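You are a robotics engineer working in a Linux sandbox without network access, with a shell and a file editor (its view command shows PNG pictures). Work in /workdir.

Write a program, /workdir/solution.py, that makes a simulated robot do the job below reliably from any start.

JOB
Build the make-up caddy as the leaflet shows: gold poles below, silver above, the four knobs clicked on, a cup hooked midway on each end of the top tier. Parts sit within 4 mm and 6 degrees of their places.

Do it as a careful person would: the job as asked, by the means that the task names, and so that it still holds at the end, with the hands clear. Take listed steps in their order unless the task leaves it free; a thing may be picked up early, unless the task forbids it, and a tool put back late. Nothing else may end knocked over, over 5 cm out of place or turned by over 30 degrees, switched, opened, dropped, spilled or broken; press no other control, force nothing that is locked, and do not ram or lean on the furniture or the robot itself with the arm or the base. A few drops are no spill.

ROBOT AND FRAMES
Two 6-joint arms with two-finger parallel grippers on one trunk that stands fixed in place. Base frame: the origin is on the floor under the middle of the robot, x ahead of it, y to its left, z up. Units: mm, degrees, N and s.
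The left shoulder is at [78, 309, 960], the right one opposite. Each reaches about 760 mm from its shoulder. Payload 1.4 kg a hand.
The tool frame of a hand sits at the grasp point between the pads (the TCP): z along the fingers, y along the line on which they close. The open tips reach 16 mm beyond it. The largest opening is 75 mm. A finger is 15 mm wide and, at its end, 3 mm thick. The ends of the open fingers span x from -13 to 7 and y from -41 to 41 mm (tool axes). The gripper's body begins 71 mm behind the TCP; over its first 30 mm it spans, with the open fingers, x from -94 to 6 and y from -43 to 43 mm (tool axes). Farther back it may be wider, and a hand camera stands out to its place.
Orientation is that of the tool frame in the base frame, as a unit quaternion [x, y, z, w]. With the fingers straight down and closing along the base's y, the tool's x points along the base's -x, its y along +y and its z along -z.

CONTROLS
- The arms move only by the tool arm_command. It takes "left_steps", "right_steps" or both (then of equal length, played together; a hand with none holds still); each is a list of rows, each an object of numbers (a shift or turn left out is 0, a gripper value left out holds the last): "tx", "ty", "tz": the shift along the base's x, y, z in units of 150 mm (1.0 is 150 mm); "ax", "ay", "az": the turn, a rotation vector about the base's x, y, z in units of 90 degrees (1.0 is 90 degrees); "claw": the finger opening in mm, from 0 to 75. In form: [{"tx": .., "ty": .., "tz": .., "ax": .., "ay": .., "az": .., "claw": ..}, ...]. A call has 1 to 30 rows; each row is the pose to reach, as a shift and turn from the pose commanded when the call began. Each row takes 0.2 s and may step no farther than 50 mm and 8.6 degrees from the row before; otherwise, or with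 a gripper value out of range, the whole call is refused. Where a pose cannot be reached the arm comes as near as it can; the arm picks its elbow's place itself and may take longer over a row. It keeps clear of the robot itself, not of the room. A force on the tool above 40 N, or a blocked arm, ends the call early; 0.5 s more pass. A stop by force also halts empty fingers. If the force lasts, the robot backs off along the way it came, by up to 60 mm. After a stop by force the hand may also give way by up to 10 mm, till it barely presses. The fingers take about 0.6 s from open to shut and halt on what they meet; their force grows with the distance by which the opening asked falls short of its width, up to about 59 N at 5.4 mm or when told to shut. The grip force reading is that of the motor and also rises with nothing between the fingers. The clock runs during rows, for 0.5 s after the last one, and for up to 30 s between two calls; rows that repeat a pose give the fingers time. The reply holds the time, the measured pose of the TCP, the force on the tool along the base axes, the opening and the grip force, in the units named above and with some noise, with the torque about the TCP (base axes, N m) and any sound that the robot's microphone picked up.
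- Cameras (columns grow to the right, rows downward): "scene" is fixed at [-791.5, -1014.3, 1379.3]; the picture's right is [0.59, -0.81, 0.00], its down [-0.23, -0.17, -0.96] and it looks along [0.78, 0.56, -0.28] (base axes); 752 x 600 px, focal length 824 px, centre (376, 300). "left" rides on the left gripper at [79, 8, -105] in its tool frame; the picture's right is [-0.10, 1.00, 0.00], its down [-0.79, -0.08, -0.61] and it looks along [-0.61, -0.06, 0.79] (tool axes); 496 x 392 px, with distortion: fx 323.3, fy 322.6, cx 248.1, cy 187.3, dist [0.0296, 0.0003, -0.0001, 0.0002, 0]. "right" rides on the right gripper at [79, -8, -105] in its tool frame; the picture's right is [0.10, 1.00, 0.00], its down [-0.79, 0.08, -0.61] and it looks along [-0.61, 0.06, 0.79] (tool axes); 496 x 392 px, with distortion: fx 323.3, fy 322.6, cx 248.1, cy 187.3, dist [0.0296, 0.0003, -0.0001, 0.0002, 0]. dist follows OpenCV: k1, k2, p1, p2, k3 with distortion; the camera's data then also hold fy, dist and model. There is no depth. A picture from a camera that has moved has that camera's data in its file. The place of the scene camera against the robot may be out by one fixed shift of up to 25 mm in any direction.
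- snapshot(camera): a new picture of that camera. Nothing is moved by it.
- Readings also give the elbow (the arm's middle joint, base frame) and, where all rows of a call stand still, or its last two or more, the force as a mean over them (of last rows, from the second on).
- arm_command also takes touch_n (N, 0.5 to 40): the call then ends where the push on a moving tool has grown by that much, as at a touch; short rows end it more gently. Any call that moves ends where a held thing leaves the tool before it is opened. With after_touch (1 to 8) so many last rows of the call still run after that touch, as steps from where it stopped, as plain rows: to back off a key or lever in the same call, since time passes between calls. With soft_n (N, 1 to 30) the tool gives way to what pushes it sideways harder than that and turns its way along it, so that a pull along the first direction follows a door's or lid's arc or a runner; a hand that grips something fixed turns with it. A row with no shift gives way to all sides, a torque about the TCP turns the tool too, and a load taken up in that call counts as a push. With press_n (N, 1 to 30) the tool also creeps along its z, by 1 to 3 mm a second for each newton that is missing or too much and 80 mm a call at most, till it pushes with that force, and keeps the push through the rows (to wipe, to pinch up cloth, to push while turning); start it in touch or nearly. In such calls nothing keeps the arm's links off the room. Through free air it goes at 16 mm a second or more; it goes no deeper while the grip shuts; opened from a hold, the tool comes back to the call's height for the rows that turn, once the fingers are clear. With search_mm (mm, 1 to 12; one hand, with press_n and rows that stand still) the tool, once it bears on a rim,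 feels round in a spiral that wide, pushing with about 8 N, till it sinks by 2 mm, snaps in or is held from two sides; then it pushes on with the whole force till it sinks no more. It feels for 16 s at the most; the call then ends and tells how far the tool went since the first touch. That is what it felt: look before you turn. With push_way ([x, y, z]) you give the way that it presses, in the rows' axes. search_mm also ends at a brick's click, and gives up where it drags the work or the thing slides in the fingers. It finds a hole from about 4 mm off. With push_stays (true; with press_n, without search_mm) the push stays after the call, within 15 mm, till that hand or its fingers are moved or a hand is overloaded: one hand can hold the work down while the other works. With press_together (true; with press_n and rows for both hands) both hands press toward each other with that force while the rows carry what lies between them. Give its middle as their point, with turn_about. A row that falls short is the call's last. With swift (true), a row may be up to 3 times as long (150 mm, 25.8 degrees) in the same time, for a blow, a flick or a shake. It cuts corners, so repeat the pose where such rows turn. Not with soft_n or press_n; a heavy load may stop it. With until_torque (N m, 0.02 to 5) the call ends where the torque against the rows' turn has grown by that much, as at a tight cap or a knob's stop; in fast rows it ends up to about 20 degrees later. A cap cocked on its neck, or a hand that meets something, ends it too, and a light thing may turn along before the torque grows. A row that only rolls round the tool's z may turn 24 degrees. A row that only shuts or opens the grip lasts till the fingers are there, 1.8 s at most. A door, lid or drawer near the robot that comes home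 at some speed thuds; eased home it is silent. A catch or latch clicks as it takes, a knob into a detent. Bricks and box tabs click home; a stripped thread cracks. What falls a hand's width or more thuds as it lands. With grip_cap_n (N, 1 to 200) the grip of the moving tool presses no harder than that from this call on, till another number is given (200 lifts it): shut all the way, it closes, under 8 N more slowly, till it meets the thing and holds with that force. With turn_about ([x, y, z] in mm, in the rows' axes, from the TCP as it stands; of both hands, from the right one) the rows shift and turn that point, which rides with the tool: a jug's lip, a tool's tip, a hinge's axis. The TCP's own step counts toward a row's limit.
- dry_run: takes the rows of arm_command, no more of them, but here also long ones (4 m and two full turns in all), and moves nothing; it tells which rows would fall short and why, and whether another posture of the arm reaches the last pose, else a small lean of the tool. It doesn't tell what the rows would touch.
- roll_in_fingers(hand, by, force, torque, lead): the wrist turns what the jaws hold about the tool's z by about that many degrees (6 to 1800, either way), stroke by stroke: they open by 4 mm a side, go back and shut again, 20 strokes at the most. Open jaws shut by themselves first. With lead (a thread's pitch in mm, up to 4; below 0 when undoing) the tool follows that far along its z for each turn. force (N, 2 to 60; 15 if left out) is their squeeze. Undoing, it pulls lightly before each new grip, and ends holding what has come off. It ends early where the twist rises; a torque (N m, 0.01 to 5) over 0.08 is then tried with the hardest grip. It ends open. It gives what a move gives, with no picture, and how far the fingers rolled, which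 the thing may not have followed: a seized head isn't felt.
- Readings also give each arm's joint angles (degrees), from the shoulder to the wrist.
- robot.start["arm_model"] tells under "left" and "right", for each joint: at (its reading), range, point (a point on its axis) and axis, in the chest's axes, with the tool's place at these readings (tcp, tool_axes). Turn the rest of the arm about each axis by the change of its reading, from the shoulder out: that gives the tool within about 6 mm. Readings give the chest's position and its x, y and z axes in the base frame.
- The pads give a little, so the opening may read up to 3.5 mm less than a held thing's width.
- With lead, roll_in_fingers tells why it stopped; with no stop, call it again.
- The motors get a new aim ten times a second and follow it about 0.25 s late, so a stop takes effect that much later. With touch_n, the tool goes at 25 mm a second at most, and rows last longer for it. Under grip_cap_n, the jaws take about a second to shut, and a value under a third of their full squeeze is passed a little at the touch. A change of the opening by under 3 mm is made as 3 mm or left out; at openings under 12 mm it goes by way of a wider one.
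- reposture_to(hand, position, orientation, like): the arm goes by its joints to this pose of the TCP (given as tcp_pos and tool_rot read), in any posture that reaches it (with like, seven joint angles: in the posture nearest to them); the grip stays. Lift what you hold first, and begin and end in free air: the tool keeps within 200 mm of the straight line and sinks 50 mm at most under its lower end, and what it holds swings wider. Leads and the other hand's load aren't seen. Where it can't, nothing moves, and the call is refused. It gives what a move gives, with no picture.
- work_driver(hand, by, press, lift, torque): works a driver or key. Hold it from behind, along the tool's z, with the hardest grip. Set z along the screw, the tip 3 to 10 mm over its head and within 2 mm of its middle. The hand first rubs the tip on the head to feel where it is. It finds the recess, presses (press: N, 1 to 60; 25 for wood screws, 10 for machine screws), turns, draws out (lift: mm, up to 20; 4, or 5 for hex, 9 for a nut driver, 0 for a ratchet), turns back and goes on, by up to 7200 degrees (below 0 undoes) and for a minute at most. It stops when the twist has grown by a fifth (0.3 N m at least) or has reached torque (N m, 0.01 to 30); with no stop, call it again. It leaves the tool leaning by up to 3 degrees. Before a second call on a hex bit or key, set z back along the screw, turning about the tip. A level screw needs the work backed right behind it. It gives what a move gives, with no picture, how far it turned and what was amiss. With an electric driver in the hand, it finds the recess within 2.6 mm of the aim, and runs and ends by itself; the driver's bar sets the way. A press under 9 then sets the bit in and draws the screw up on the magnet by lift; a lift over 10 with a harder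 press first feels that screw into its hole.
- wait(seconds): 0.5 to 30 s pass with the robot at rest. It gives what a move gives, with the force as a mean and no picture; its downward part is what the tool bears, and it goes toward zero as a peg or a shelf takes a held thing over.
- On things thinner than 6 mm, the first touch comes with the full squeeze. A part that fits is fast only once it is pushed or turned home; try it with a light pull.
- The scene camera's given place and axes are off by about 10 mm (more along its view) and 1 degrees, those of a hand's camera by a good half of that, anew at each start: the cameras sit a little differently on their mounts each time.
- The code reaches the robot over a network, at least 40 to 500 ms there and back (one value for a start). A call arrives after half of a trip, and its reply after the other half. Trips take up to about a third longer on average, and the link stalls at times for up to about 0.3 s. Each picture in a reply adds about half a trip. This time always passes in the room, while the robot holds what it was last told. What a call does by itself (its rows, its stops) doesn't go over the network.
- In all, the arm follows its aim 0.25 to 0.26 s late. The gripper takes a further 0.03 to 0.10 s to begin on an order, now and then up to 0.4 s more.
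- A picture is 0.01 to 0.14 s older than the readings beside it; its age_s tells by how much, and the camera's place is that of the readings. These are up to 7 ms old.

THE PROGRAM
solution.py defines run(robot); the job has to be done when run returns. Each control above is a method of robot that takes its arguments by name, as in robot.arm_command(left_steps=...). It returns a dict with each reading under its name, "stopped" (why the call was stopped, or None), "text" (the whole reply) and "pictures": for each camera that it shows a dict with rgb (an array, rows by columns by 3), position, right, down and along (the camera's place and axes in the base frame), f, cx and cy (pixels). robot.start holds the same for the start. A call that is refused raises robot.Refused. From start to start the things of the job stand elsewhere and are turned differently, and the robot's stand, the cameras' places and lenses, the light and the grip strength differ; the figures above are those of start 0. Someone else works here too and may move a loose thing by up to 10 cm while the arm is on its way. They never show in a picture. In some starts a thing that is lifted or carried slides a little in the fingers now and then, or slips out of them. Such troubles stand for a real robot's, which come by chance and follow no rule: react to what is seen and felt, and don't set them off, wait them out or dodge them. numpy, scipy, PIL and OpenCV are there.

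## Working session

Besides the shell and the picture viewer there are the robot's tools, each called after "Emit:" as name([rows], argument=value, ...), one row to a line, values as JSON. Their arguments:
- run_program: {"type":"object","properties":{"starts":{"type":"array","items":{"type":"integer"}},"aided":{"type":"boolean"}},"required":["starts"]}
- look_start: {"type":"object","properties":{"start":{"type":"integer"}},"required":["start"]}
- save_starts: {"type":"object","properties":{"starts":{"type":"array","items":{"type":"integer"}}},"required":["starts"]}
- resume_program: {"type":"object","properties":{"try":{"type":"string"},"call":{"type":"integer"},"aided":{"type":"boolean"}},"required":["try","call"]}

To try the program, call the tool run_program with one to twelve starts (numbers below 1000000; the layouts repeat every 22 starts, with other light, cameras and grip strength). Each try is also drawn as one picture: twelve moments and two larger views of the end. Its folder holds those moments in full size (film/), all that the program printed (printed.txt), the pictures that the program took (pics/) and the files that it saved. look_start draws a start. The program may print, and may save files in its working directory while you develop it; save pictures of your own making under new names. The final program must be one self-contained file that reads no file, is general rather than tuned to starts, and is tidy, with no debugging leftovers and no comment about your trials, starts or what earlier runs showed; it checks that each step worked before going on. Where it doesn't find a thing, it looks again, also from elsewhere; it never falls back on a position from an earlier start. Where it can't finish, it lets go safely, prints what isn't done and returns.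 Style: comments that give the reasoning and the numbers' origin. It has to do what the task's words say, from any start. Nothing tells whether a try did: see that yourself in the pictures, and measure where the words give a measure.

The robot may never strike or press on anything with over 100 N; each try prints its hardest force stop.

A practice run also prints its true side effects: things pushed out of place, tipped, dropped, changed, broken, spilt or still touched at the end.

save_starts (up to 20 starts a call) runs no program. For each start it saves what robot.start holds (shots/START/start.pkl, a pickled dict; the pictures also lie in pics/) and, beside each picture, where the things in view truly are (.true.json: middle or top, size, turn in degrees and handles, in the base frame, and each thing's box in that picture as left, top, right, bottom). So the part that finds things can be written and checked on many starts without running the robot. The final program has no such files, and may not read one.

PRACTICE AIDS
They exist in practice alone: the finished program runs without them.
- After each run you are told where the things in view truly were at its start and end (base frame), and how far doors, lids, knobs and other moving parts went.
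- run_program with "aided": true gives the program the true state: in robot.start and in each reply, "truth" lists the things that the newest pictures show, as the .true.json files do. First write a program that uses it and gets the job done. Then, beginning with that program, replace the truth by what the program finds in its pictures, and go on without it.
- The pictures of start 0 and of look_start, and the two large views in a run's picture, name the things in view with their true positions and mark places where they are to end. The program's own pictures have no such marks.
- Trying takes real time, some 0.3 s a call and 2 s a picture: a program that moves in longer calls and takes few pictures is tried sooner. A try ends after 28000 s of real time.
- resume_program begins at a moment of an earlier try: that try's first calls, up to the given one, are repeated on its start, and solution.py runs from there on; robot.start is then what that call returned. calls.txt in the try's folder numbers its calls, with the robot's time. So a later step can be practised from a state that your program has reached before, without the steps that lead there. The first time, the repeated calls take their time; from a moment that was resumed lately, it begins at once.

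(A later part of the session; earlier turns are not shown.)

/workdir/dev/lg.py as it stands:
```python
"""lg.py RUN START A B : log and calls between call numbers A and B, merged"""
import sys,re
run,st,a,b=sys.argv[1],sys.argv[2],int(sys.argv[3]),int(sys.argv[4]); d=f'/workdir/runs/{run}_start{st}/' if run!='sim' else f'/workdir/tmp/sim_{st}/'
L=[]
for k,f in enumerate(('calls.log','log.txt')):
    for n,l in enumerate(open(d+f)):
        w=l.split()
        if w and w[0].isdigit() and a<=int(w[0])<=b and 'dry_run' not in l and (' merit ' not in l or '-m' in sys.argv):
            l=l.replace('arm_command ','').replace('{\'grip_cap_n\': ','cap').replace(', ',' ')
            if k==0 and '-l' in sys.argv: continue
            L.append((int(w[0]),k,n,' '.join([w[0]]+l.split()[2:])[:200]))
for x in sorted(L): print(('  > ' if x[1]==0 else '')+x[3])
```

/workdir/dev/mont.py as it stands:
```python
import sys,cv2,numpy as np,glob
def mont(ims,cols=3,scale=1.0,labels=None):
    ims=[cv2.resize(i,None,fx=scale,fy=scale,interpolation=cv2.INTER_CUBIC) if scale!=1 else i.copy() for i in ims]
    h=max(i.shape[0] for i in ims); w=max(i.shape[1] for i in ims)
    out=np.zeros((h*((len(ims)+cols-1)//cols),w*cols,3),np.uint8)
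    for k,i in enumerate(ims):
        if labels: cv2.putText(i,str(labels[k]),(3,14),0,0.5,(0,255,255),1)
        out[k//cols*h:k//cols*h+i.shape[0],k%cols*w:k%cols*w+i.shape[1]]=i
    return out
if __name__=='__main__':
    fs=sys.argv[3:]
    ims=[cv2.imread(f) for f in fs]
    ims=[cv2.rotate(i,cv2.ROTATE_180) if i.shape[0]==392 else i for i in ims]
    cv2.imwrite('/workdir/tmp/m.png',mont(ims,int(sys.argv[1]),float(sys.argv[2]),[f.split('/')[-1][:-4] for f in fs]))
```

```bash
cd /workdir; python3 dev/lg.py 016 29 885 1200 -l | grep -E "==|direct|held|eased|TROUBLE|detour|seated|watch " | cut -c1-150; python3 dev/mont.py 1 0.6 runs/016_start29/ov/0928.jpg runs/016_start29/ov/0975.jpg; grep -E "knob|upper" runs/016_start29/truth.log | cut -c1-700
```

```text
893 eased [2.2 -1.4 -0.8 0.0 -0.7 0.0] [-0.9 0.9 0.2] True snap
897 seated [0.0 0.6 0.1 -0.0 0.1 -0.0] snap
898 == knob 3
898 direct (1.51 1.55) right
912 held [0.5 0.1 0.6 -0.1 -0.3 0.3] 19.10
912 watch 0.15 280 [-152.8 104.3 81.5] False
941 eased [1.0 0.1 2.4 0.8 -0.4 0.0] [-0.9 0.3 -1.0] False
961 eased [-0.5 0.8 13.7 0.1 0.3 -0.0] [1.1 0.2 -0.4] False
989 eased [-0.5 0.9 2.7 0.7 0.2 0.0] [-0.6 -0.3 0.0] False
1006 eased [-2.7 0.2 13.1 -0.2 -0.1 -0.0] [-2.9 -0.3 0.9] False
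1008 TROUBLE knob 3 the knob does not go home
1010 == knob 3
1010 direct (0.68) right
1010 watch 0.32 300 [-154.9 102.1 82.4] False
1038 eased [-1.2 1.4 1.5 0.7 0.1 0.0] [-0.7 -0.3 0.6] False
1069 eased [0.9 1.7 2.0 0.6 0.4 0.0] [0.6 0.3 1.1] False
1093 eased [0.5 1.7 1.9 0.4 0.1 0.0] [-0.2 -0.7 0.9] False
1117 eased [-0.6 0.9 1.4 0.8 0.2 0.0] [0.8 0.4 0.4] False
1119 TROUBLE knob 3 the knob does not go home
1121 == knob 3
1121 detour 0.83 right [536.9 -286.2 763.0]
1137 direct (0.54) right
1150 held [1.4 0.2 -0.5 -0.2 -1.5 0.1] 19.10
1150 watch -0.01 156 [71.2 212.0 49.1] False
1178 eased [0.3 -1.4 0.3 -0.1 0.2 -0.0] [1.0 -0.1 0.1] True snap
1182 seated [-0.1 0.0 -0.0 -0.0 -0.0 -0.0] snap
1183 == knob 4
1183 direct (2.32) right
61 survey | base [505 -156 775] y27 t0 | tier [567 123 766] y16 t4 | tier [509 -499 767] y-79 t0 | gold [282 203 813] y-89 t0 | silver [295 -487 797] y-89 t0 | gold [283 151 813] y-89 t0 | silver [294 -435 797] y-89 t0 | gold [284 99 813] y-89 t0 | silver [293 -383 797] y-89 t0 | gold [285 47 813] y-89 t0 | silver [292 -331 797] y-89 t0 | cup [339 131 776] y36 t0 | cup [342 -440 776] y155 t0 | knob [350 272 755] y-12 t83 | knob [389 192 764] y132 t83 | knob [236 -263 758] y-126 t107
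67 base | base [505 -156 775] y27 t0 | tier [567 123 766] y16 t4 | tier [509 -499 767] y-79 t0 | gold [282 203 813] y-89 t0 | silver [295 -487 797] y-89 t0 | gold [283 151 813] y-89 t0 | silver [294 -435 797] y-89 t0 | gold [284 99 813] y-89 t0 | silver [293 -383 797] y-89 t0 | gold [285 47 813] y-89 t0 | silver [292 -331 797] y-89 t0 | cup [339 131 776] y36 t0 | cup [342 -440 776] y155 t0 | knob [350 272 755] y-12 t83 | knob [389 192 764] y132 t83 | knob [236 -263 758] y-126 t107
72 base | base [505 -156 775] y27 t0 | tier [567 123 766] y16 t4 | tier [509 -499 767] y-79 t0 | gold [282 203 813] y-89 t0 | silver [295 -487 797] y-89 t0 | gold [283 151 813] y-89 t0 | silver [294 -435 797] y-89 t0 | gold [284 99 813] y-89 t0 | silver [293 -383 797] y-89 t0 | gold [285 47 813] y-89 t0 | silver [292 -331 797] y-89 t0 | cup [339 131 776] y36 t0 | cup [342 -440 776] y155 t0 | knob [350 272 755] y-12 t83 | knob [389 192 764] y132 t83 | knob [236 -263 758] y-126 t107
77 base | base [505 -156 775] y27 t0 | tier [567 123 766] y16 t4 | tier [509 -499 767] y-79 t0 | gold [282 203 813] y-89 t0 | silver [295 -487 797] y-89 t0 | gold [283 151 813] y-89 t0 | silver [294 -435 797] y-89 t0 | gold [284 99 813] y-89 t0 | silver [293 -383 797] y-89 t0 | gold [285 47 813] y-89 t0 | silver [292 -331 797] y-89 t0 | cup [339 131 776] y36 t0 | cup [342 -440 776] y155 t0 | knob [350 272 755] y-12 t83 | knob [389 192 764] y132 t83 | knob [236 -263 758] y-126 t107
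82 base | base [505 -156 775] y27 t0 | tier [567 123 766] y16 t4 | tier [509 -499 767] y-79 t0 | gold [282 203 813] y-89 t0 | silver [295 -487 797] y-89 t0 | gold [283 151 813] y-89 t0 | silver [294 -435 797] y-89 t0 | gold [284 99 813] y-89 t0 | silver [293 -383 797] y-89 t0 | gold [285 47 813] y-89 t0 | silver [292 -331 797] y-89 t0 | cup [339 131 776] y36 t0 | cup [342 -440 776] y155 t0 | knob [350 272 755] y-12 t83 | knob [389 192 764] y132 t83 | knob [236 -263 758] y-126 t107
110 base | base [443 -79 775] y91 t0 | tier [567 123 766] y16 t4 | tier [509 -499 767] y-79 t0 | gold [282 203 813] y-89 t0 | silver [295 -487 797] y-89 t0 | gold [283 151 813] y-89 t0 | silver [294 -435 797] y-89 t0 | gold [284 99 813] y-89 t0 | silver [293 -383 797] y-89 t0 | gold [285 47 813] y-89 t0 | silver [292 -331 797] y-89 t0 | cup [339 131 776] y36 t0 | cup [342 -440 776] y155 t0 | knob [350 272 755] y-12 t83 | knob [389 192 764] y132 t83 | knob [236 -263 758] y-126 t107
186 gold pole 1 | base [443 -79 775] y91 t0 | tier [567 123 766] y16 t4 | tier [509 -499 767] y-79 t0 | gold [282 203 813] y-89 t0 | silver [295 -487 797] y-89 t0 | gold [283 151 813] y-89 t0 | silver [294 -435 797] y-89 t0 | gold [284 99 813] y-89 t0 | silver [293 -383 797] y-89 t0 | gold [492 -166 833] y-133 t0 | silver [292 -331 797] y-89 t0 | cup [339 131 776] y36 t0 | cup [342 -440 776] y155 t0 | knob [350 272 755] y-12 t83 | knob [389 192 764] y132 t83 | knob [467 -338 764] y-72 t83
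232 gold pole 2 | base [443 -79 775] y91 t0 | tier [567 123 766] y16 t4 | tier [509 -499 767] y-79 t0 | gold [488 10 833] y-30 t0 | silver [295 -487 797] y-89 t0 | gold [283 151 813] y-89 t0 | silver [294 -435 797] y-89 t0 | gold [284 99 813] y-89 t0 | silver [293 -383 797] y-89 t0 | gold [492 -166 833] y-133 t0 | silver [292 -331 797] y-89 t0 | cup [339 131 776] y36 t0 | cup [342 -440 776] y155 t0 | knob [350 272 755] y-12 t83 | knob [389 192 764] y132 t83 | knob [467 -337 763] y-72 t83
279 gold pole 3 | base [443 -79 775] y91 t0 | tier [567 123 766] y16 t4 | tier [509 -499 767] y-79 t0 | gold [488 10 833] y-30 t0 | silver [295 -487 797] y-89 t0 | gold [393 8 833] y-59 t0 | silver [294 -435 797] y-89 t0 | gold [284 99 813] y-89 t0 | silver [293 -383 797] y-89 t0 | gold [492 -166 833] y-133 t0 | silver [292 -331 797] y-89 t0 | cup [339 131 776] y36 t0 | cup [342 -440 776] y155 t0 | knob [350 272 755] y-12 t83 | knob [389 192 764] y132 t83 | knob [467 -337 763] y-72 t83
336 gold pole 4 | base [443 -79 775] y91 t0 | tier [567 123 766] y16 t4 | tier [509 -499 767] y-79 t0 | gold [488 10 833] y-30 t0 | silver [295 -487 797] y-89 t0 | gold [393 8 833] y-59 t0 | silver [294 -435 797] y-89 t0 | gold [397 -168 833] y-103 t0 | silver [293 -383 797] y-89 t0 | gold [492 -166 833] y-133 t0 | silver [292 -331 797] y-89 t0 | cup [339 131 776] y36 t0 | cup [342 -440 776] y155 t0 | knob [350 272 755] y-12 t83 | knob [389 192 764] y132 t83 | knob [467 -337 763] y-72 t83
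389 lower tier | base [443 -79 775] y91 t0 | tier [567 123 766] y16 t4 | tier [442 -79 877] y-89 t0 | gold [489 10 833] y-30 t0 | silver [295 -487 797] y-89 t0 | gold [393 8 833] y-60 t0 | silver [294 -435 797] y-89 t0 | gold [396 -168 833] y-103 t0 | silver [293 -383 797] y-89 t0 | gold [492 -166 833] y-133 t0 | silver [292 -331 797] y-89 t0 | cup [339 131 776] y36 t0 | cup [342 -440 776] y155 t0 | knob [350 272 755] y-12 t83 | knob [389 192 764] y132 t83 | knob [467 -337 763] y-72 t83
435 silver pole 1 | base [443 -79 775] y91 t0 | tier [567 123 766] y16 t4 | tier [443 -79 877] y-89 t0 | gold [488 10 833] y-30 t0 | silver [493 -165 920] y-89 t0 | gold [393 8 833] y-60 t0 | silver [294 -435 797] y-89 t0 | gold [396 -168 833] y-103 t0 | silver [293 -383 797] y-89 t0 | gold [493 -166 833] y-132 t0 | silver [292 -331 797] y-89 t0 | cup [339 131 776] y36 t0 | cup [342 -440 776] y155 t0 | knob [350 272 755] y-12 t83 | knob [389 192 764] y132 t83 | knob [467 -337 763] y-72 t82
489 silver pole 2 | base [443 -79 775] y91 t0 | tier [568 123 766] y16 t4 | tier [443 -80 877] y-89 t0 | silver [492 -166 919] y-89 t0 | gold [393 8 833] y-60 t0 | silver [294 -435 797] y-89 t0 | gold [397 -168 833] y-103 t0 | silver [293 -383 797] y-89 t0 | gold [492 -166 833] y-133 t0 | silver [489 10 919] y-88 t0 | cup [339 131 776] y36 t0 | cup [342 -440 776] y155 t0 | knob [350 272 755] y-12 t83 | knob [389 192 764] y132 t83 | knob [467 -337 763] y-72 t82 | knob [271 -286 764] y117 t83
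537 silver pole 3 | base [443 -79 775] y91 t0 | tier [568 123 766] y16 t4 | tier [443 -79 877] y-89 t0 | gold [489 10 833] y-30 t0 | silver [492 -166 919] y-89 t0 | gold [393 8 833] y-60 t0 | silver [294 -435 797] y-89 t0 | gold [397 -168 833] y-103 t0 | silver [393 8 919] y-104 t0 | gold [492 -166 833] y-133 t0 | silver [489 10 919] y-88 t0 | cup [339 131 776] y36 t0 | cup [342 -440 776] y155 t0 | knob [350 272 755] y-12 t83 | knob [389 192 764] y132 t83 | knob [467 -337 763] y-72 t82
586 silver pole 4 | base [443 -79 775] y91 t0 | tier [568 123 766] y16 t4 | tier [443 -79 877] y-89 t0 | silver [493 -166 919] y-89 t0 | gold [393 8 833] y-60 t0 | silver [397 -168 919] y-74 t0 | gold [397 -168 833] y-103 t0 | silver [393 8 919] y-104 t0 | gold [492 -166 833] y-132 t0 | silver [489 10 919] y-88 t0 | cup [339 131 776] y36 t0 | cup [342 -440 776] y155 t0 | knob [350 272 755] y-12 t83 | knob [389 192 764] y132 t83 | knob [467 -337 763] y-72 t82 | knob [271 -286 764] y117 t83
591 upper tier | base [443 -79 775] y91 t0 | tier [568 123 766] y16 t4 | tier [443 -79 877] y-89 t0 | gold [489 10 833] y-30 t0 | silver [493 -166 919] y-89 t0 | gold [393 8 833] y-60 t0 | silver [397 -168 919] y-74 t0 | gold [397 -168 833] y-103 t0 | silver [393 8 919] y-104 t0 | gold [492 -166 833] y-132 t0 | silver [489 10 919] y-88 t0 | cup [339 131 776] y36 t0 | cup [342 -440 776] y155 t0 | knob [350 272 755] y-12 t83 | knob [389 192 764] y132 t83 | knob [467 -337 763] y-72 t82
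625 upper tier | base [443 -79 775] y91 t0 | tier [568 123 766] y16 t4 | tier [443 -79 877] y-89 t0 | gold [489 10 833] y-30 t0 | silver [493 -166 919] y-89 t0 | gold [393 8 833] y-60 t0 | silver [397 -168 919] y-74 t0 | gold [397 -168 833] y-103 t0 | silver [393 8 919] y-104 t0 | gold [492 -166 833] y-132 t0 | silver [489 10 919] y-88 t0 | cup [339 131 776] y36 t0 | cup [342 -440 776] y155 t0 | knob [350 272 755] y-12 t83 | knob [389 192 764] y132 t83 | knob [467 -337 763] y-72 t82
688 upper tier | base [443 -79 775] y91 t0 | tier [452 -60 1018] y96 t8 | tier [443 -79 877] y-89 t0 | silver [493 -166 919] y-89 t0 | gold [393 8 833] y-60 t0 | silver [397 -168 919] y-74 t0 | gold [397 -168 833] y-103 t0 | silver [393 8 919] y-104 t0 | gold [492 -166 833] y-132 t0 | silver [489 10 919] y-88 t0 | cup [339 131 776] y36 t0 | cup [342 -440 776] y155 t0 | knob [350 272 755] y-12 t83 | knob [389 192 764] y132 t83 | knob [467 -337 763] y-72 t82 | knob [271 -286 764] y117 t83
706 upper tier | base [443 -79 775] y91 t0 | tier [466 -58 1034] y103 t7 | tier [443 -79 877] y-89 t0 | silver [493 -166 919] y-89 t0 | gold [393 8 833] y-60 t0 | silver [397 -168 919] y-74 t0 | gold [397 -168 833] y-103 t0 | silver [393 8 919] y-104 t0 | gold [492 -166 833] y-132 t0 | silver [489 10 919] y-88 t0 | cup [339 131 776] y36 t0 | cup [342 -440 776] y155 t0 | knob [350 272 755] y-12 t83 | knob [389 192 764] y132 t83 | knob [467 -337 763] y-72 t82 | knob [271 -286 764] y117 t83
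740 upper tier | base [443 -79 775] y91 t0 | tier [439 -80 966] y90 t9 | tier [443 -79 877] y-89 t0 | silver [493 -166 919] y-89 t0 | gold [393 8 833] y-60 t0 | silver [395 -168 920] y-74 t3 | gold [397 -168 833] y-103 t0 | silver [393 8 920] y-104 t0 | gold [492 -166 833] y-132 t0 | silver [489 9 920] y-88 t1 | cup [339 131 776] y36 t0 | cup [342 -440 776] y155 t0 | knob [350 272 755] y-12 t83 | knob [389 192 764] y132 t83 | knob [467 -337 763] y-72 t82 | knob [271 -286 764] y117 t83
807 upper tier | base [443 -79 775] y91 t0 | tier [443 -78 955] y91 t0 | tier [443 -79 877] y-89 t0 | silver [493 -166 919] y-89 t0 | gold [393 8 833] y-60 t0 | silver [397 -168 919] y-74 t0 | gold [397 -168 833] y-103 t0 | silver [393 8 919] y-103 t0 | gold [493 -166 833] y-132 t0 | silver [489 10 919] y-89 t0 | cup [339 131 776] y36 t0 | cup [342 -440 776] y155 t0 | knob [350 272 755] y-12 t83 | knob [389 192 764] y132 t83 | knob [467 -337 763] y-72 t82 | knob [271 -286 764] y117 t83
853 knob 1 | base [443 -79 775] y91 t0 | tier [443 -79 955] y91 t0 | tier [443 -79 877] y-89 t0 | silver [493 -166 919] y-89 t0 | gold [393 8 833] y-60 t0 | silver [397 -168 919] y-74 t0 | gold [397 -168 833] y-103 t0 | silver [393 8 919] y-103 t0 | gold [493 -166 833] y-132 t0 | silver [489 10 919] y-89 t0 | cup [339 131 776] y36 t0 | cup [342 -440 776] y155 t0 | knob [350 272 755] y-12 t83 | knob [390 192 764] y132 t83 | knob [467 -337 763] y-72 t82 | knob [493 -166 973] y178 t0
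898 knob 2 | base [443 -79 775] y91 t0 | tier [443 -79 955] y91 t0 | tier [443 -79 877] y-89 t0 | silver [493 -166 919] y-89 t0 | gold [393 8 833] y-60 t0 | silver [397 -167 919] y-74 t0 | gold [397 -168 833] y-103 t0 | silver [394 8 919] y-104 t0 | gold [493 -166 833] y-132 t0 | cup [339 131 776] y36 t0 | cup [342 -440 776] y155 t0 | knob [350 272 755] y-12 t83 | knob [490 10 973] y-180 t0 | knob [467 -337 763] y-72 t82 | knob [493 -166 973] y178 t0 | board [403 -140 758] y-89 t0
1009 knob 3 | base [443 -78 775] y91 t0 | tier [443 -78 955] y91 t0 | tier [443 -78 877] y-89 t0 | gold [489 10 833] y-32 t0 | silver [492 -165 919] y-89 t0 | gold [394 9 833] y-61 t0 | silver [397 -167 919] y-74 t0 | gold [397 -167 833] y-104 t0 | silver [394 10 919] y-104 t0 | gold [493 -165 833] y-133 t0 | silver [490 10 920] y-89 t0 | cup [339 131 776] y36 t0 | cup [342 -440 776] y155 t0 | knob [350 272 755] y-12 t83 | knob [490 10 973] y180 t0 | knob [392 9 995] y-156 t3
1120 knob 3 | base [443 -78 775] y91 t0 | tier [443 -77 955] y91 t0 | tier [443 -77 877] y-89 t0 | gold [490 11 833] y-33 t0 | silver [492 -165 919] y-90 t0 | gold [394 10 833] y-61 t0 | silver [396 -166 919] y-75 t0 | gold [396 -166 833] y-103 t0 | silver [394 10 919] y-104 t0 | gold [492 -165 833] y-133 t0 | silver [490 11 919] y-93 t0 | cup [339 131 776] y36 t0 | cup [342 -440 776] y155 t0 | knob [350 272 755] y-12 t83 | knob [490 11 973] y176 t0 | knob [395 11 996] y-154 t1
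1183 knob 3 | base [443 -78 775] y91 t0 | tier [443 -77 955] y91 t0 | tier [444 -77 877] y-90 t0 | silver [493 -165 919] y-90 t0 | gold [394 10 833] y-61 t0 | silver [397 -166 919] y-75 t0 | gold [396 -166 833] y-103 t0 | silver [394 10 919] y-103 t0 | gold [492 -165 833] y-133 t0 | silver [490 11 919] y-93 t0 | cup [339 131 776] y36 t0 | cup [342 -440 776] y155 t0 | knob [350 272 755] y-12 t83 | knob [490 11 973] y176 t0 | knob [394 10 973] y84 t0 | knob [493 -165 973] y177 t0
1246 knob 4 | base [443 -78 775] y91 t0 | tier [443 -77 955] y91 t0 | tier [444 -77 877] y-90 t0 | silver [493 -165 919] y-90 t0 | gold [394 10 833] y-61 t0 | silver [397 -165 920] y-74 t0 | gold [397 -166 833] y-104 t0 | silver [395 10 919] y-103 t0 | gold [492 -165 833] y-133 t0 | cup [339 131 776] y36 t0 | cup [342 -440 776] y155 t0 | knob [397 -165 973] y77 t0 | knob [395 10 973] y84 t0 | knob [493 -165 973] y177 t0 | board [404 -139 758] y-89 t0
1284 cup 1 | base [443 -78 775] y91 t0 | tier [444 -77 955] y91 t0 | tier [444 -77 877] y-90 t0 | gold [490 11 833] y-33 t0 | silver [493 -165 919] y-90 t0 | gold [394 10 833] y-61 t0 | silver [397 -165 919] y-74 t0 | gold [397 -166 833] y-104 t0 | silver [395 10 919] y-103 t0 | gold [492 -165 833] y-133 t0 | silver [490 11 919] y-93 t0 | cup [339 131 776] y36 t0 | cup [444 36 948] y-179 t3 | knob [397 -165 973] y77 t0 | knob [490 11 973] y176 t0 | knob [395 10 973] y84 t0
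1333 cup 2 | base [443 -78 775] y91 t0 | tier [444 -77 955] y91 t0 | tier [444 -77 877] y-90 t0 | silver [493 -165 919] y-90 t0 | gold [394 10 833] y-61 t0 | silver [397 -166 919] y-74 t0 | gold [397 -166 833] y-103 t0 | silver [395 10 919] y-103 t0 | gold [493 -165 833] y-133 t0 | cup [445 -190 948] y1 t3 | cup [444 36 948] y-179 t3 | knob [397 -166 973] y78 t0 | knob [490 11 973] y176 t0 | knob [395 10 973] y84 t0 | knob [493 -165 973] y177 t0 | board [404 -139 758] y-89 t0
1349 inspection | base [443 -78 775] y91 t0 | tier [444 -77 955] y91 t0 | tier [444 -77 877] y-90 t0 | silver [493 -165 919] y-90 t0 | gold [394 10 833] y-61 t0 | silver [397 -166 919] y-74 t0 | gold [397 -166 833] y-103 t0 | silver [395 10 919] y-103 t0 | gold [493 -165 833] y-133 t0 | cup [445 -190 948] y1 t3 | cup [444 36 948] y-179 t3 | knob [397 -166 973] y78 t0 | knob [490 11 973] y176 t0 | knob [395 10 973] y84 t0 | knob [493 -165 973] y177 t0 | board [404 -139 758] y-89 t0
1352 leaving | base [443 -78 775] y91 t0 | tier [444 -77 955] y91 t0 | tier [444 -77 877] y-90 t0 | silver [493 -165 919] y-90 t0 | gold [394 10 833] y-61 t0 | silver [397 -166 919] y-74 t0 | gold [397 -166 833] y-103 t0 | silver [395 10 919] y-103 t0 | gold [493 -165 833] y-133 t0 | cup [445 -190 948] y1 t3 | cup [444 36 948] y-179 t3 | knob [397 -166 973] y78 t0 | knob [490 11 973] y176 t0 | knob [395 10 973] y84 t0 | knob [493 -165 973] y177 t0 | board [404 -139 758] y-89 t0
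1355 leaving | base [443 -78 775] y91 t0 | tier [444 -77 955] y91 t0 | tier [444 -77 877] y-90 t0 | silver [493 -165 919] y-90 t0 | gold [394 10 833] y-61 t0 | silver [397 -166 919] y-74 t0 | gold [397 -166 833] y-103 t0 | silver [395 10 919] y-103 t0 | gold [493 -165 833] y-133 t0 | cup [445 -190 948] y1 t3 | cup [444 36 948] y-179 t3 | knob [397 -166 973] y78 t0 | knob [490 11 973] y176 t0 | knob [395 10 973] y84 t0 | knob [493 -165 973] y177 t0 | board [404 -139 758] y-89 t0
```

View /workdir/tmp/m.png

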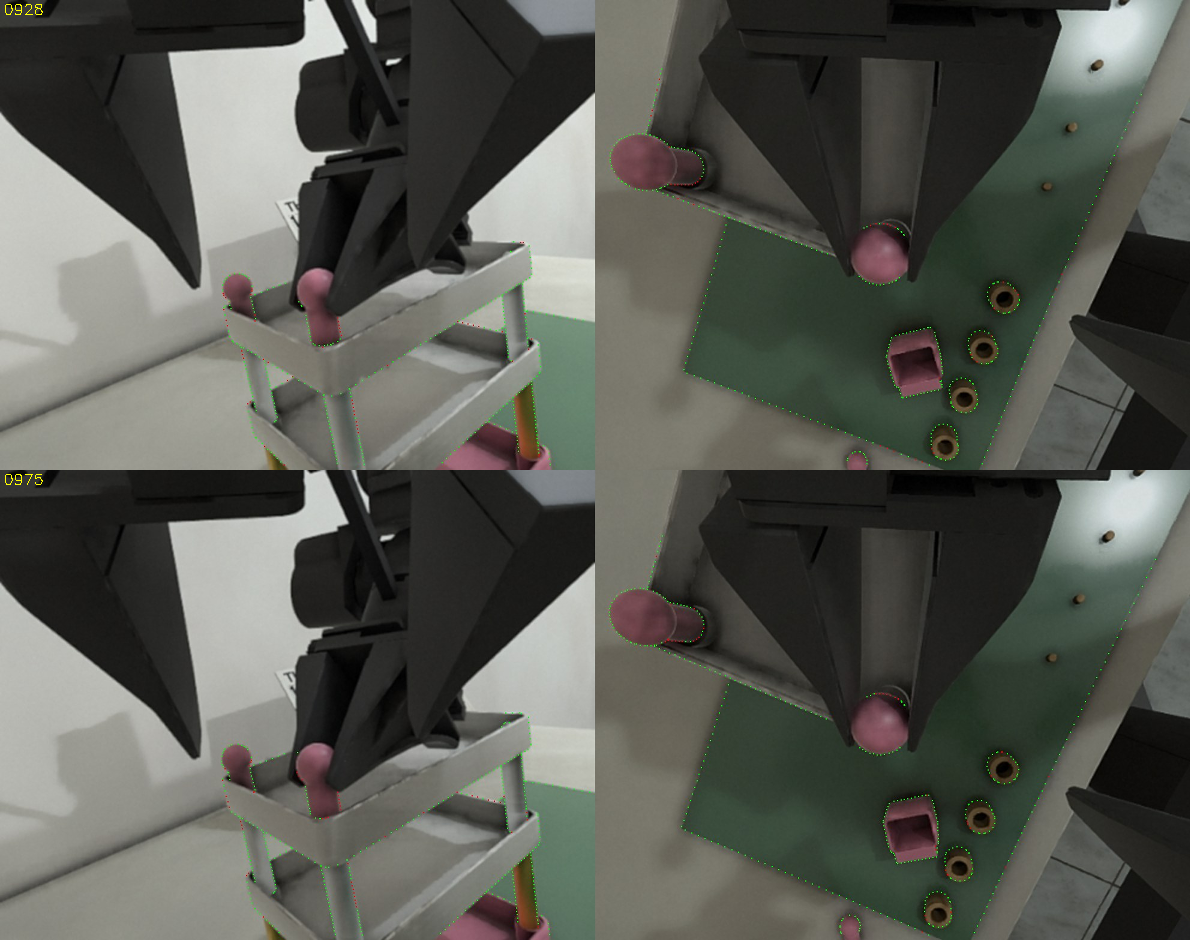

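```bash
cd /workdir; python3 dev/lg.py 016 23 136 160 -l | cut -c1-130; echo ------; grep -n TROUBLE runs/016_start34/log.txt runs/016_start32/log.txt runs/016_start26/log.txt runs/016_start5/log.txt | cut -c1-160
```

```text
136 push [3.9 1.8 -1.0 0.7 -1.6 0.1] 772.93 [-2.6 -1.4 7.6] 7.14
136 down [4.1 1.9 3.2 0.2 0.0 -0.1] [-2.6 -1.4 7.6]
140 kept knob 0.77 89 0.79 90 1.10 1.80
140 look ((knob 0.74))
140 rests [1.7 1.9 0.1 -0.1 0.0 0.5]
140 direct (0.34) right
144 refit base 0.15 145 0.63 164 36.62 69.32
144 look ((base 0.62))
144 pick base [-36.8 8.4 0.2 0.1 1.4 0.1]
144 TROUBLE base the base has moved
145 done base cpu 48.03
146 == base
146 site [429.0 -21.3 754.0] 0.92
146 prepare cup [417.8 -332.6 777.2] False 0.22
146 prepare cup [451.9 172.9 776.2] False 0.36
146 prepare knob [622.9 -174.9 759.1] False 0.11
146 prepare knob [462.2 227.3 764.5] False 0.78
146 prepare knob [274.8 -351.8 758.1] False 1.98
146 prepare knob [385.3 -187.1 764.0] False 0.61
146 direct (0.36) right
149 refit base 0.41 140 1.00 116 43.49 68.58
149 look ((base 0.96))
149 pick base [-1.8 -41.9 0.3 -0.4 -1.7 -0.0]
149 TROUBLE base the base has moved
150 done base cpu 50.48
151 == base
151 site [428.9 -21.3 754.0] 0.93
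151 prepare cup [417.7 -332.6 777.3] False 0.22
151 prepare cup [451.7 172.9 776.3] False 0.36
151 prepare knob [622.9 -174.9 759.0] False 0.14
151 prepare knob [462.1 227.3 764.6] False 0.78
151 prepare knob [274.8 -351.8 758.1] False 1.99
151 prepare knob [385.2 -187.1 764.0] False inf
151 detour 5.47 right [398.3 -421.1 761.8]
155 kept knob 0.63 91 0.66 91 0.50 3.27
155 look ((knob 0.62))
155 pick knob [-1.9 -1.4 -0.1 0.0 -0.1 -1.0]
158 look ((knob 0.63))
158 pick knob [-1.9 -1.6 -0.0 0.0 -0.1 -1.1]
160 at [-0.7 0.9 -1.6 0.1 0.4 0.7] [-11.5 -2.8 17.4]
------
runs/016_start34/log.txt:520:615 712 TROUBLE knob 1 the knob slipped out of the right hand
runs/016_start34/log.txt:580:687 799 TROUBLE knob 2 the knob has moved
runs/016_start34/log.txt:589:696 809 TROUBLE knob 2 the knob has moved
runs/016_start32/log.txt:641:740 823 TROUBLE knob 4 the knob is not where it was
runs/016_start26/log.txt:28:91 125 TROUBLE base the hand does not get down to the cup
runs/016_start26/log.txt:49:129 172 TROUBLE base the left arm was stopped: stopped in row 5 (left hand): the held thing left the tool; the commanded pose is now
runs/016_start26/log.txt:51:144 184 TROUBLE base the cup slipped out of the left hand
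runs/016_start26/log.txt:653:809 957 TROUBLE knob 2 the knob is not where it was
runs/016_start26/log.txt:847:1018 1218 TROUBLE cup 1 no grasp brings the cup to its place
runs/016_start26/log.txt:852:1019 1218 TROUBLE cup 1 no grasp brings the cup to its place
runs/016_start26/log.txt:857:1020 1218 TROUBLE cup 1 no grasp brings the cup to its place
runs/016_start26/log.txt:862:1021 1218 TROUBLE cup 1 no grasp brings the cup to its place
runs/016_start26/log.txt:867:1022 1218 TROUBLE cup 1 no grasp brings the cup to its place
runs/016_start26/log.txt:872:1023 1218 TROUBLE cup 1 no grasp brings the cup to its place
runs/016_start26/log.txt:877:1024 1218 TROUBLE cup 1 no grasp brings the cup to its place
runs/016_start26/log.txt:882:1025 1218 TROUBLE cup 1 no grasp brings the cup to its place
```

```bash
cd /workdir; python3 dev/lg.py 016 23 152 185 | cut -c1-150; echo ------;  python3 dev/lg.py 016 34 683 715 -l | cut -c1-130; echo -----; python3 dev/lg.py 016 32 733 760 -l | cut -c1-130; python3 dev/mont.py 3 0.5 runs/016_start23/ov/0158.jpg runs/016_start34/ov/0687.jpg runs/016_start34/ov/0696.jpg runs/016_start32/ov/0740.jpg runs/016_start26/ov/0809.jpg
```

```text
  > 153 right 16 [-26.6 -115.0 -26.2 4.0 2.9 -81.4] [375.4 -181.7 816.0] F [-0.5 -0.6 1.3] w 22.4 0.1
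  > 154 right 3 [0.0 0.0 0.0 0.0 0.0 0.0] 48.0 cap200} [376.0 -182.6 815.4] F [-0.2 -0.5 -0.8] w 48.3 0.1
155 kept knob 0.63 91 0.66 91 0.50 3.27
155 look ((knob 0.62))
155 pick knob [-1.9 -1.4 -0.1 0.0 -0.1 -1.0]
  > 156 right 3 [-1.9 -3.0 -12.0 -0.2 -0.4 -0.9] [373.9 -185.1 803.8] F [-0.7 0.5 1.2] w 48.3 0.1
  > 157 right 2 [0.0 -0.5 -11.7 0.0 0.0 -0.6] [374.1 -185.8 792.9] F [0.4 0.3 1.1] w 48.3 0.0
158 look ((knob 0.63))
158 pick knob [-1.9 -1.6 -0.0 0.0 -0.1 -1.1]
  > 159 right 3 [-0.1 -0.2 -12.0 0.1 -0.1 -0.5] [373.6 -187.0 780.3] F [0.1 0.4 0.8] w 48.3 0.1
  > 160 right 2 [0.4 1.1 -10.0 0.3 0.1 0.5] [374.7 -186.8 771.8] F [-11.5 -2.8 17.4] w 48.3 0.0
160 at [-0.7 0.9 -1.6 0.1 0.4 0.7] [-11.5 -2.8 17.4]
  > 161 right 3 [0.0 0.0 0.0 0.0 0.0 0.0] 0.0 cap200} [375.1 -187.1 771.6] F [-4.7 -1.3 9.4] w 35.8 54.3
161 width 35.80 36
  > 162 right 4 [0.3 -0.1 43.9 -0.0 -0.0 0.0] [374.7 -186.0 813.3] F [0.5 0.3 -1.0] w 35.8 54.1
163 kept knob 0.55 64 0.51 64 1.00 -2.44
163 look ((knob 0.07))
163 TROUBLE base the knob is not where it was
164 done base cpu 56.92
  > 166 right 13 [-104.7 -244.2 196.7 -1.1 44.0 -21.5] [269.6 -430.8 1010.9] F [-0.8 1.0 -1.1] w 35.8 53.5
  > 168 left 11 [-130.2 -312.3 95.7 -22.2 5.8 -14.7] [321.0 -127.3 926.4] F [1.2 -0.8 0.4] w 63.7 0.0
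  > 169 left 3 [0.0 0.0 0.0 0.0 0.0 0.0] 75.0 cap200} [320.6 -128.0 927.1] F [-1.2 1.1 0.1] w 74.6 0.0
  > 172 left 9 [-113.6 -25.9 13.0 13.9 -27.1 -38.3] [206.5 -154.6 939.2] F [-0.9 1.9 -0.3] w 74.6 0.0
  > 175 left 17 [186.3 100.3 -24.5 12.0 -13.8 -107.0] [393.2 -53.0 914.8] F [-2.6 1.8 -0.4] w 74.6 0.2
  > 178 left 9 [63.8 -52.7 -31.6 -17.5 -2.8 -44.0] [456.2 -104.8 883.4] F [-1.9 1.5 -0.9] w 74.6 0.0
  > 181 left 4 [29.5 71.8 33.0 -3.4 6.6 9.5] [486.3 -33.8 914.4] F [2.3 -2.3 0.3] w 74.6 0.1
  > 184 left 14 [-238.9 -11.2 -15.0 -1.8 18.9 82.7] [246.5 -45.6 899.9] F [0.8 0.0 -0.3] w 74.6 0.1
185 review silver pole 0.90 None
185 review silver pole 0.90 None
185 review base 0.92 None
185 review tier 0.90 None
185 review cup 0.79 None
185 == base
185 site [429.2 -21.2 754.0] 0.92
185 prepare knob [269.3 -434.3 1002.4] False 0.00
185 detour 1.00 right [391.2 -385.5 761.8]
------
683 look ((knob 0.75))
683 seated [-0.3 0.6 -0.1 0.1 -0.1 0.0] snap
684 done knob 1 cpu 151.22
684 == knob 2
684 direct (inf inf 3.89) right
687 refit knob 0.39 64 0.89 73 10.25 31.94
687 look ((knob 0.84))
687 pick knob [11.4 -1.7 4.2 -0.1 -0.2 0.4]
687 TROUBLE knob 2 the knob has moved
688 done knob 2 cpu 151.92
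689 == knob 2
689 direct (inf inf 5.25) right
691 fell short [-25.0 1.7 11.9 0.4 6.3 -0.4]
696 refit knob 0.32 68 0.92 65 9.25 39.15
696 look ((knob 0.87))
696 pick knob [-9.1 1.4 -1.1 -0.1 -0.8 0.4]
696 TROUBLE knob 2 the knob has moved
697 done knob 2 cpu 152.63
699 == knob 2
699 direct (inf inf 3.78) right
702 look ((knob 0.87))
702 pick knob [-0.2 -0.7 -0.4 0.0 -0.8 -0.3]
707 look ((knob 0.89))
707 pick knob [0.5 -0.7 -1.2 0.0 -1.8 -0.2]
710 at [-1.2 0.6 -1.8 0.2 0.0 -0.1] [5.1 -0.7 6.1]
711 width 19.10 21
714 look ((knob 0.64))
714 held [0.8 0.2 3.1 -0.5 -2.0 0.4] 19.10
714 watch 0.07 214 [-22.0 239.0 71.8] False
-----
735 look ((knob 0.77))
735 seated [-0.1 0.2 -0.3 0.0 -0.0 -0.0] snap
736 done knob 3 cpu 149.51
736 == knob 4
736 direct (inf) left
736 detour 2.65 right [476.5 -450.1 762.3]
740 look ((knob 0.46))
740 TROUBLE knob 4 the knob is not where it was
741 done knob 4 cpu 152.59
```

View /workdir/tmp/m.png

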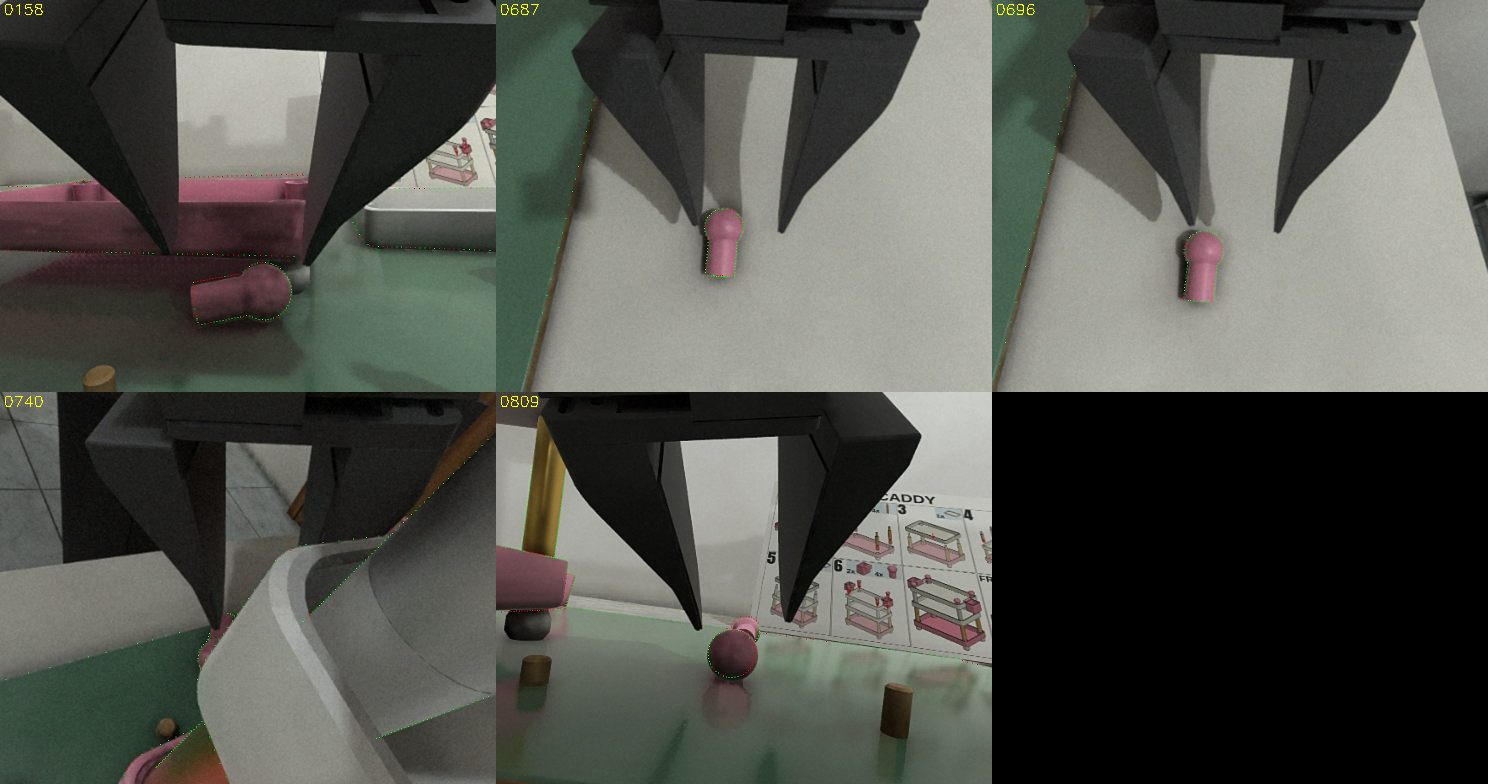

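```bash
cd /workdir; cat dev/t51.py; cat dev/ed.py; cat dev/fake.py | head -80; echo; for k in base tier; do grep -h -B1 " held " runs/01[456]_start*/log.txt | grep "look (($k" | awk '{print $5}' | tr -d ')' | sort -n | tr '\n' ' '; echo; done
```

```text
from runner import *
from caddy import *
np.set_printoptions(precision=1,suppress=True,linewidth=150)
b=load('/workdir/runs/016_start26/ck/survey_77.pkl')
cup=max(b.loose(CUP),key=lambda t:t.middle[0]); sp=b.space(without=cup); print(cup.middle,untwist(cup.T),[untwist(a.stand.T) for a in b.arms])
def show(name,G):
    for a in b.arms:
        tools=cup.T@np.array([g.swing@g.T for g in G]); q=a.joints_for(tools); m=joint_margin(q)
        cs=grasp_costs(a,sp,CUP,[g._replace(T=g.swing@g.T) for g in G],cup.T[None])[0]
        for k in np.argsort(cs)[:3]:
            if np.isfinite(cs[k]): print(name,a.name,'cost %.1f'%cs[k],'q',q[k],'tilt %.0f'%np.degrees(np.arccos(-tools[k,2,2])),G[k].cost)
show('regular',grasps_of(CUP)); show('makeshift',grasps_of(CUP,True))
G=[]
for way,tilt,askew,deep in itertools.product((0,180),(40,45,50,55,60,64),(0,-12,12,-24,24,-36,36),(10,13)):
    z=CUP_RIM-deep+finger_drop(tilt)
    for wall in (shift(1.4-CUP_X,0,0)@turn(Z,90),shift(0,CUP_Y-1.4,0),shift(0,1.4-CUP_Y,0)):
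        for back in (4,8,12):
            G.append(Grasp(wall@turn(Z,way)@turn(Z,askew)@shift(-back,0,z)@pointing(0,tilt),2,24,(way,tilt,askew,deep,back,wall[:2,3])))
own=cKDTree(CUP.skin)
def fits(grasp):
    balls=arm_balls(0,grasp.opening); balls=balls[balls[:,0]==6]
    return (own.query(apply(grasp.swing@grasp.T,balls[:,1:4]))[0]-balls[:,4]-8*(balls[:,4]>14)).min()>2
G=[g for g in G if fits(g)]; print(len(G)); show('wall',G)
def sub(p,*pairs):
    p='/workdir/dev/src/'+p; s=open(p).read()
    for a,b in zip(pairs[::2],pairs[1::2]):
        assert a in s,(p,a); s=s.replace(a,b)
    open(p,'w').write(s)
def between(p,a,b,new):
    p='/workdir/dev/src/'+p; s=open(p).read(); i=s.index(a); j=s.index(b,i+1) if b else len(s)
    open(p,'w').write(s[:i]+new+s[j:])
"""kinematic stand-in for planning tests: no pictures, things stay as believed"""
from runner import *
from caddy import *
import caddy
class Fake:
    Refused=ValueError
    def __init__(s):
        s.T={h:shift(270,440*d,985)@DOWN for h,d in SIDES.items()}; s.w={h:75 for h in SIDES}; s.t=0; s.n=0; s.start=s.reply(); s.gw=0
    def reply(s):
        r=dict(stopped=None,text='',time_s=s.t)
        for h,T in s.T.items(): r.update({h+'_tcp_pos':T[:3,3],h+'_tool_rot':Rotation.from_matrix(T[:3,:3]).as_quat(),h+'_gripper_width':s.w[h],h+'_ft_force':[0,0,0]})
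        return r
    def dry_run(s,**k): return dict(text='')
    def arm_command(s,left_steps=None,right_steps=None,**k):
        for h,rows in (('left',left_steps),('right',right_steps)):
            if rows:
                assert len(rows)<=30
                T0=P0=s.T[h]
                for r in rows:
                    T=stepped(T0,np.array([r[a] for a in('tx','ty','tz','ax','ay','az')])*[150,150,150,90,90,90]); d=step_between(P0,T); P0=T
                    assert norm(d[:3])<=50 and norm(d[3:])<=8.6,d
                    s.w[h]=r.get('claw',s.w[h]) or s.gw
                s.T[h]=T; s.t+=.9+.2*len(rows); s.n+=1
        return s.reply()
LAY=pickle.load(open('/workdir/tmp/layouts.pkl','rb'))
def truth_pose(t):
    k=truth_kind(t); x,y,z=t['centre']
    floor=754 if z-{BASE:21,TIER:13,CUP:22,KNOB:10}.get(k,0)>749 else 745
    if k is KNOB: return k,shift(x,y,floor)@turn(Z,t['yaw']-90)@resting_poses(k)[0]
    if k is CUP: return k,shift(x,y,floor)@turn(Z,t['yaw']+90)@resting_poses(k)[-1 if t['tilt']>60 else 0]
    return k,shift(x,y,754)@turn(Z,t['yaw'])
def builder(n,mod=None):
    F=Fake(); b=Builder(F); L=LAY[int(n)%100]; b.floor=745; rng=np.random.default_rng(int(n))
    g=np.array([t['centre'][:2] for t in L if 'gold' in t['name']]); s=np.array([t['centre'][:2] for t in L if 'silver' in t['name']])
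    m=[t for t in L if 'board' in t['name']]
    if m: yaw=(m[0]['yaw']+180)%180-90; b.mat.guess.T=shift(*m[0]['centre'][:2],754)@turn(Z,yaw)@shift(-5)
    else: d=g.mean(0)-s.mean(0); b.mat.guess.T=shift(*(g.mean(0)+s.mean(0))/2,754)@turn(Z,np.degrees(np.arctan2(-d[0],d[1])))@shift(115)
    for t in L:
        if truth_kind(t) in(BASE,TIER,CUP,KNOB) and (int(n)<100 or truth_kind(t) in (BASE,TIER)):
            k,T=truth_pose(t); p=next(p for p in b.missing() if p.kind is k); p.put(b.mat,T,0,0); b.known.append(p)
    for p in b.missing():
        for _ in range(3000):
            T=b.mat.T@shift(rng.uniform(-165,165),rng.uniform(-370,370))@turn(Z,rng.uniform(0,360))@resting_poses(p.kind)[0]; pts=apply(T,p.kind.skin[::10])
            if b.space().distance(pts,0.).min()>14 and all(cv2.pointPolygonTest(cv2.convexHull(apply(o.T,o.kind.shape.points)[:,:2].astype(np.float32)),tuple(T[:2,3]),False)<0 for o in b.known[1:]): break
        p.put(b.mat,T,0,0); b.known.append(p)
    for a in b.arms: a.mount.T=inverse(SHORTER)@a.mount.T; a.lens=View(dict(rgb=np.zeros((392,496,3),np.float32),f=323.3,fy=322.6,cx=248.1,cy=187.3,dist=[.03]),np.float32(1),[a.mount],[x for l,x in arm_blocks(a.side,75) if l==6])
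    b.look=b.view=b.look_at_joint=lambda *a,**k:None; b.settle=lambda v,t:{x:1 for x in t}; b.survey=b.inspect=lambda:None
    def search(a): b.suspect=None
    b.search=search
    def push(arm,place,tool,height): b.servo(arm,tool(0),0); b.heard='snap'; return True
    b.push_home=push
    def pick(m,p=b.pick): F.gw=m.grasp.width; p(m)
    b.pick=pick
    return b,F
if __name__=='__main__':
  v='-v' in sys.argv
  for n in [a for a in sys.argv[1:] if a!='-v']:
    b,F=builder(n); print('#',n,b.mat.T[:2,3].round(),end=' '); t0=time.process_time(); rec=[]
    def note(*w):
        rec.append(w)
        if v and w[0].strip() in('site','prepare','direct','detour','==','watch'): print(*map(fmt,w),end='\n' if w[0] in('site','  watch') else ' ')
    caddy.note=note
    b.build(); b.finish()
    print('site',b.site[:2,3].round(),'filled',len(b.filled),'fail',dict(b.failures),'detours',sum(w[0]==' detour' for w in rec),'worst direct',fmt(sorted([min(w[1]) for w in rec if w[0]==' direct' and min(w[1])<99])[-3:]),'watch',fmt(sorted(w[1] for w in rec if w[0]=='  watch')[:3]),'time %.0f cpu %.0f'%(F.t,time.process_time()-t0),flush=True)

0.22 0.50 0.53 0.63 0.72 0.73 0.79 0.80 0.80 0.80 0.81 0.82 0.86 0.87 0.88 0.88 0.89 0.89 0.89 0.91 0.91 0.95 0.95 0.95 
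0.77 0.77 0.80 0.80 0.81 0.84 0.86 0.86 0.87 0.87 0.88 0.88 0.88 0.89 0.89 0.89 0.90 0.90 0.91 0.91 0.91 0.91 0.92 0.92 0.92 0.92 0.94 0.95 0.95 
```

```bash
cd /workdir; cat dev/t53.py; ls tmp/sv_*.pkl | tr '\n' ' '; cat dev/t42.py
```

```text
from t52 import *
def upright(c,truth):
    t=min(truth,key=lambda t:norm(t[0]-c.middle))
    if c.T[2,2]>.9: return c.T
    return shift(*c.middle[:2],754)@turn(Z,t[1]+90)@resting_poses(CUP)[0]
if __name__=='__main__':
    b,views,truth=load('/workdir/tmp/sv_016_start25.pkl'); c=b.loose(CUP)[1]; known=[k for k in b.known if k is not c]
    loose=spread(4,(5,5,20)); T=upright(c,truth)
    vs=sorted(views,key=lambda v:norm(v.T[:3,3]-c.middle)+1000*(not v.shows(v.pixels(apply(inverse(v.T),c.middle)),100)))[:8]
    print(best_match(views,CUP,[T],known,loose),best_match(views,CUP,[c.T],known,loose))
    area=b.ground(20); low,high=area.min(0),area.max(0)
    for poses in itertools.islice(rough_poses(views[:16],CUP,(low[X],high[X]),(low[Y],high[Y]),752,[k for k in known if k.kind is not KNOB]),2):
        for p in poses: 
            m,R=match(vs[:4],CUP,p,known,loose); print(apply(p,CUP.shape.middle),p[:3,2],p[:3,0],'%.2f'%m,apply(R,CUP.shape.middle),R[:3,2],R[:3,0])
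    ims=[]
    for v in vs:
        p=v.pixels(apply(inverse(v.T),c.middle)).astype(int); im=cv2.copyMakeBorder(np.clip(v.rgb[...,::-1]*1.3,0,255).astype(np.uint8),60,60,60,60,0)
        ims.append(cv2.rotate(im[p[1]:p[1]+120,p[0]:p[0]+120],cv2.ROTATE_180))
    cv2.imwrite('/workdir/tmp/m.png',mont(ims,4,3))
tmp/sv_015_start1.pkl tmp/sv_015_start13.pkl tmp/sv_015_start14.pkl tmp/sv_015_start16.pkl tmp/sv_015_start18.pkl tmp/sv_015_start3.pkl tmp/sv_015_start4.pkl tmp/sv_015_start7.pkl tmp/sv_016_start15.pkl tmp/sv_016_start23.pkl tmp/sv_016_start25.pkl tmp/sv_016_start26.pkl tmp/sv_016_start29.pkl tmp/sv_016_start32.pkl tmp/sv_016_start34.pkl tmp/sv_016_start5.pkl from fake import *
caddy.note=lambda *a:None
b,F=builder('16'); k=max(b.loose(KNOB),key=lambda t:t.middle[0]); sp=b.space(without=k); print(k.middle,apply(k.T,[0,0,BALL_HEIGHT]),b.mat.T[:3,3])
for a in b.arms:
    g=grasps_of(KNOB,True); out=[]
    for dx in range(-10,30,2):
        a.stand.T=shift(dx)@STAND; cs,_=best_of(a,sp,KNOB,g,k.T); out.append((dx,round(float(cs.min()),1)))
    print(a.name,out)
for n,L in enumerate(LAY if isinstance(LAY,list) else LAY.values()):
    r=[(round(min(norm(np.array(t['centre'])-[80,s*300,960]) for s in (1,-1))),t['name'].split()[-1],t['centre'][:2]) for t in L if 'board' not in t['name'] and truth_kind(t)]
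    print(n,sorted(r)[-2:])
```

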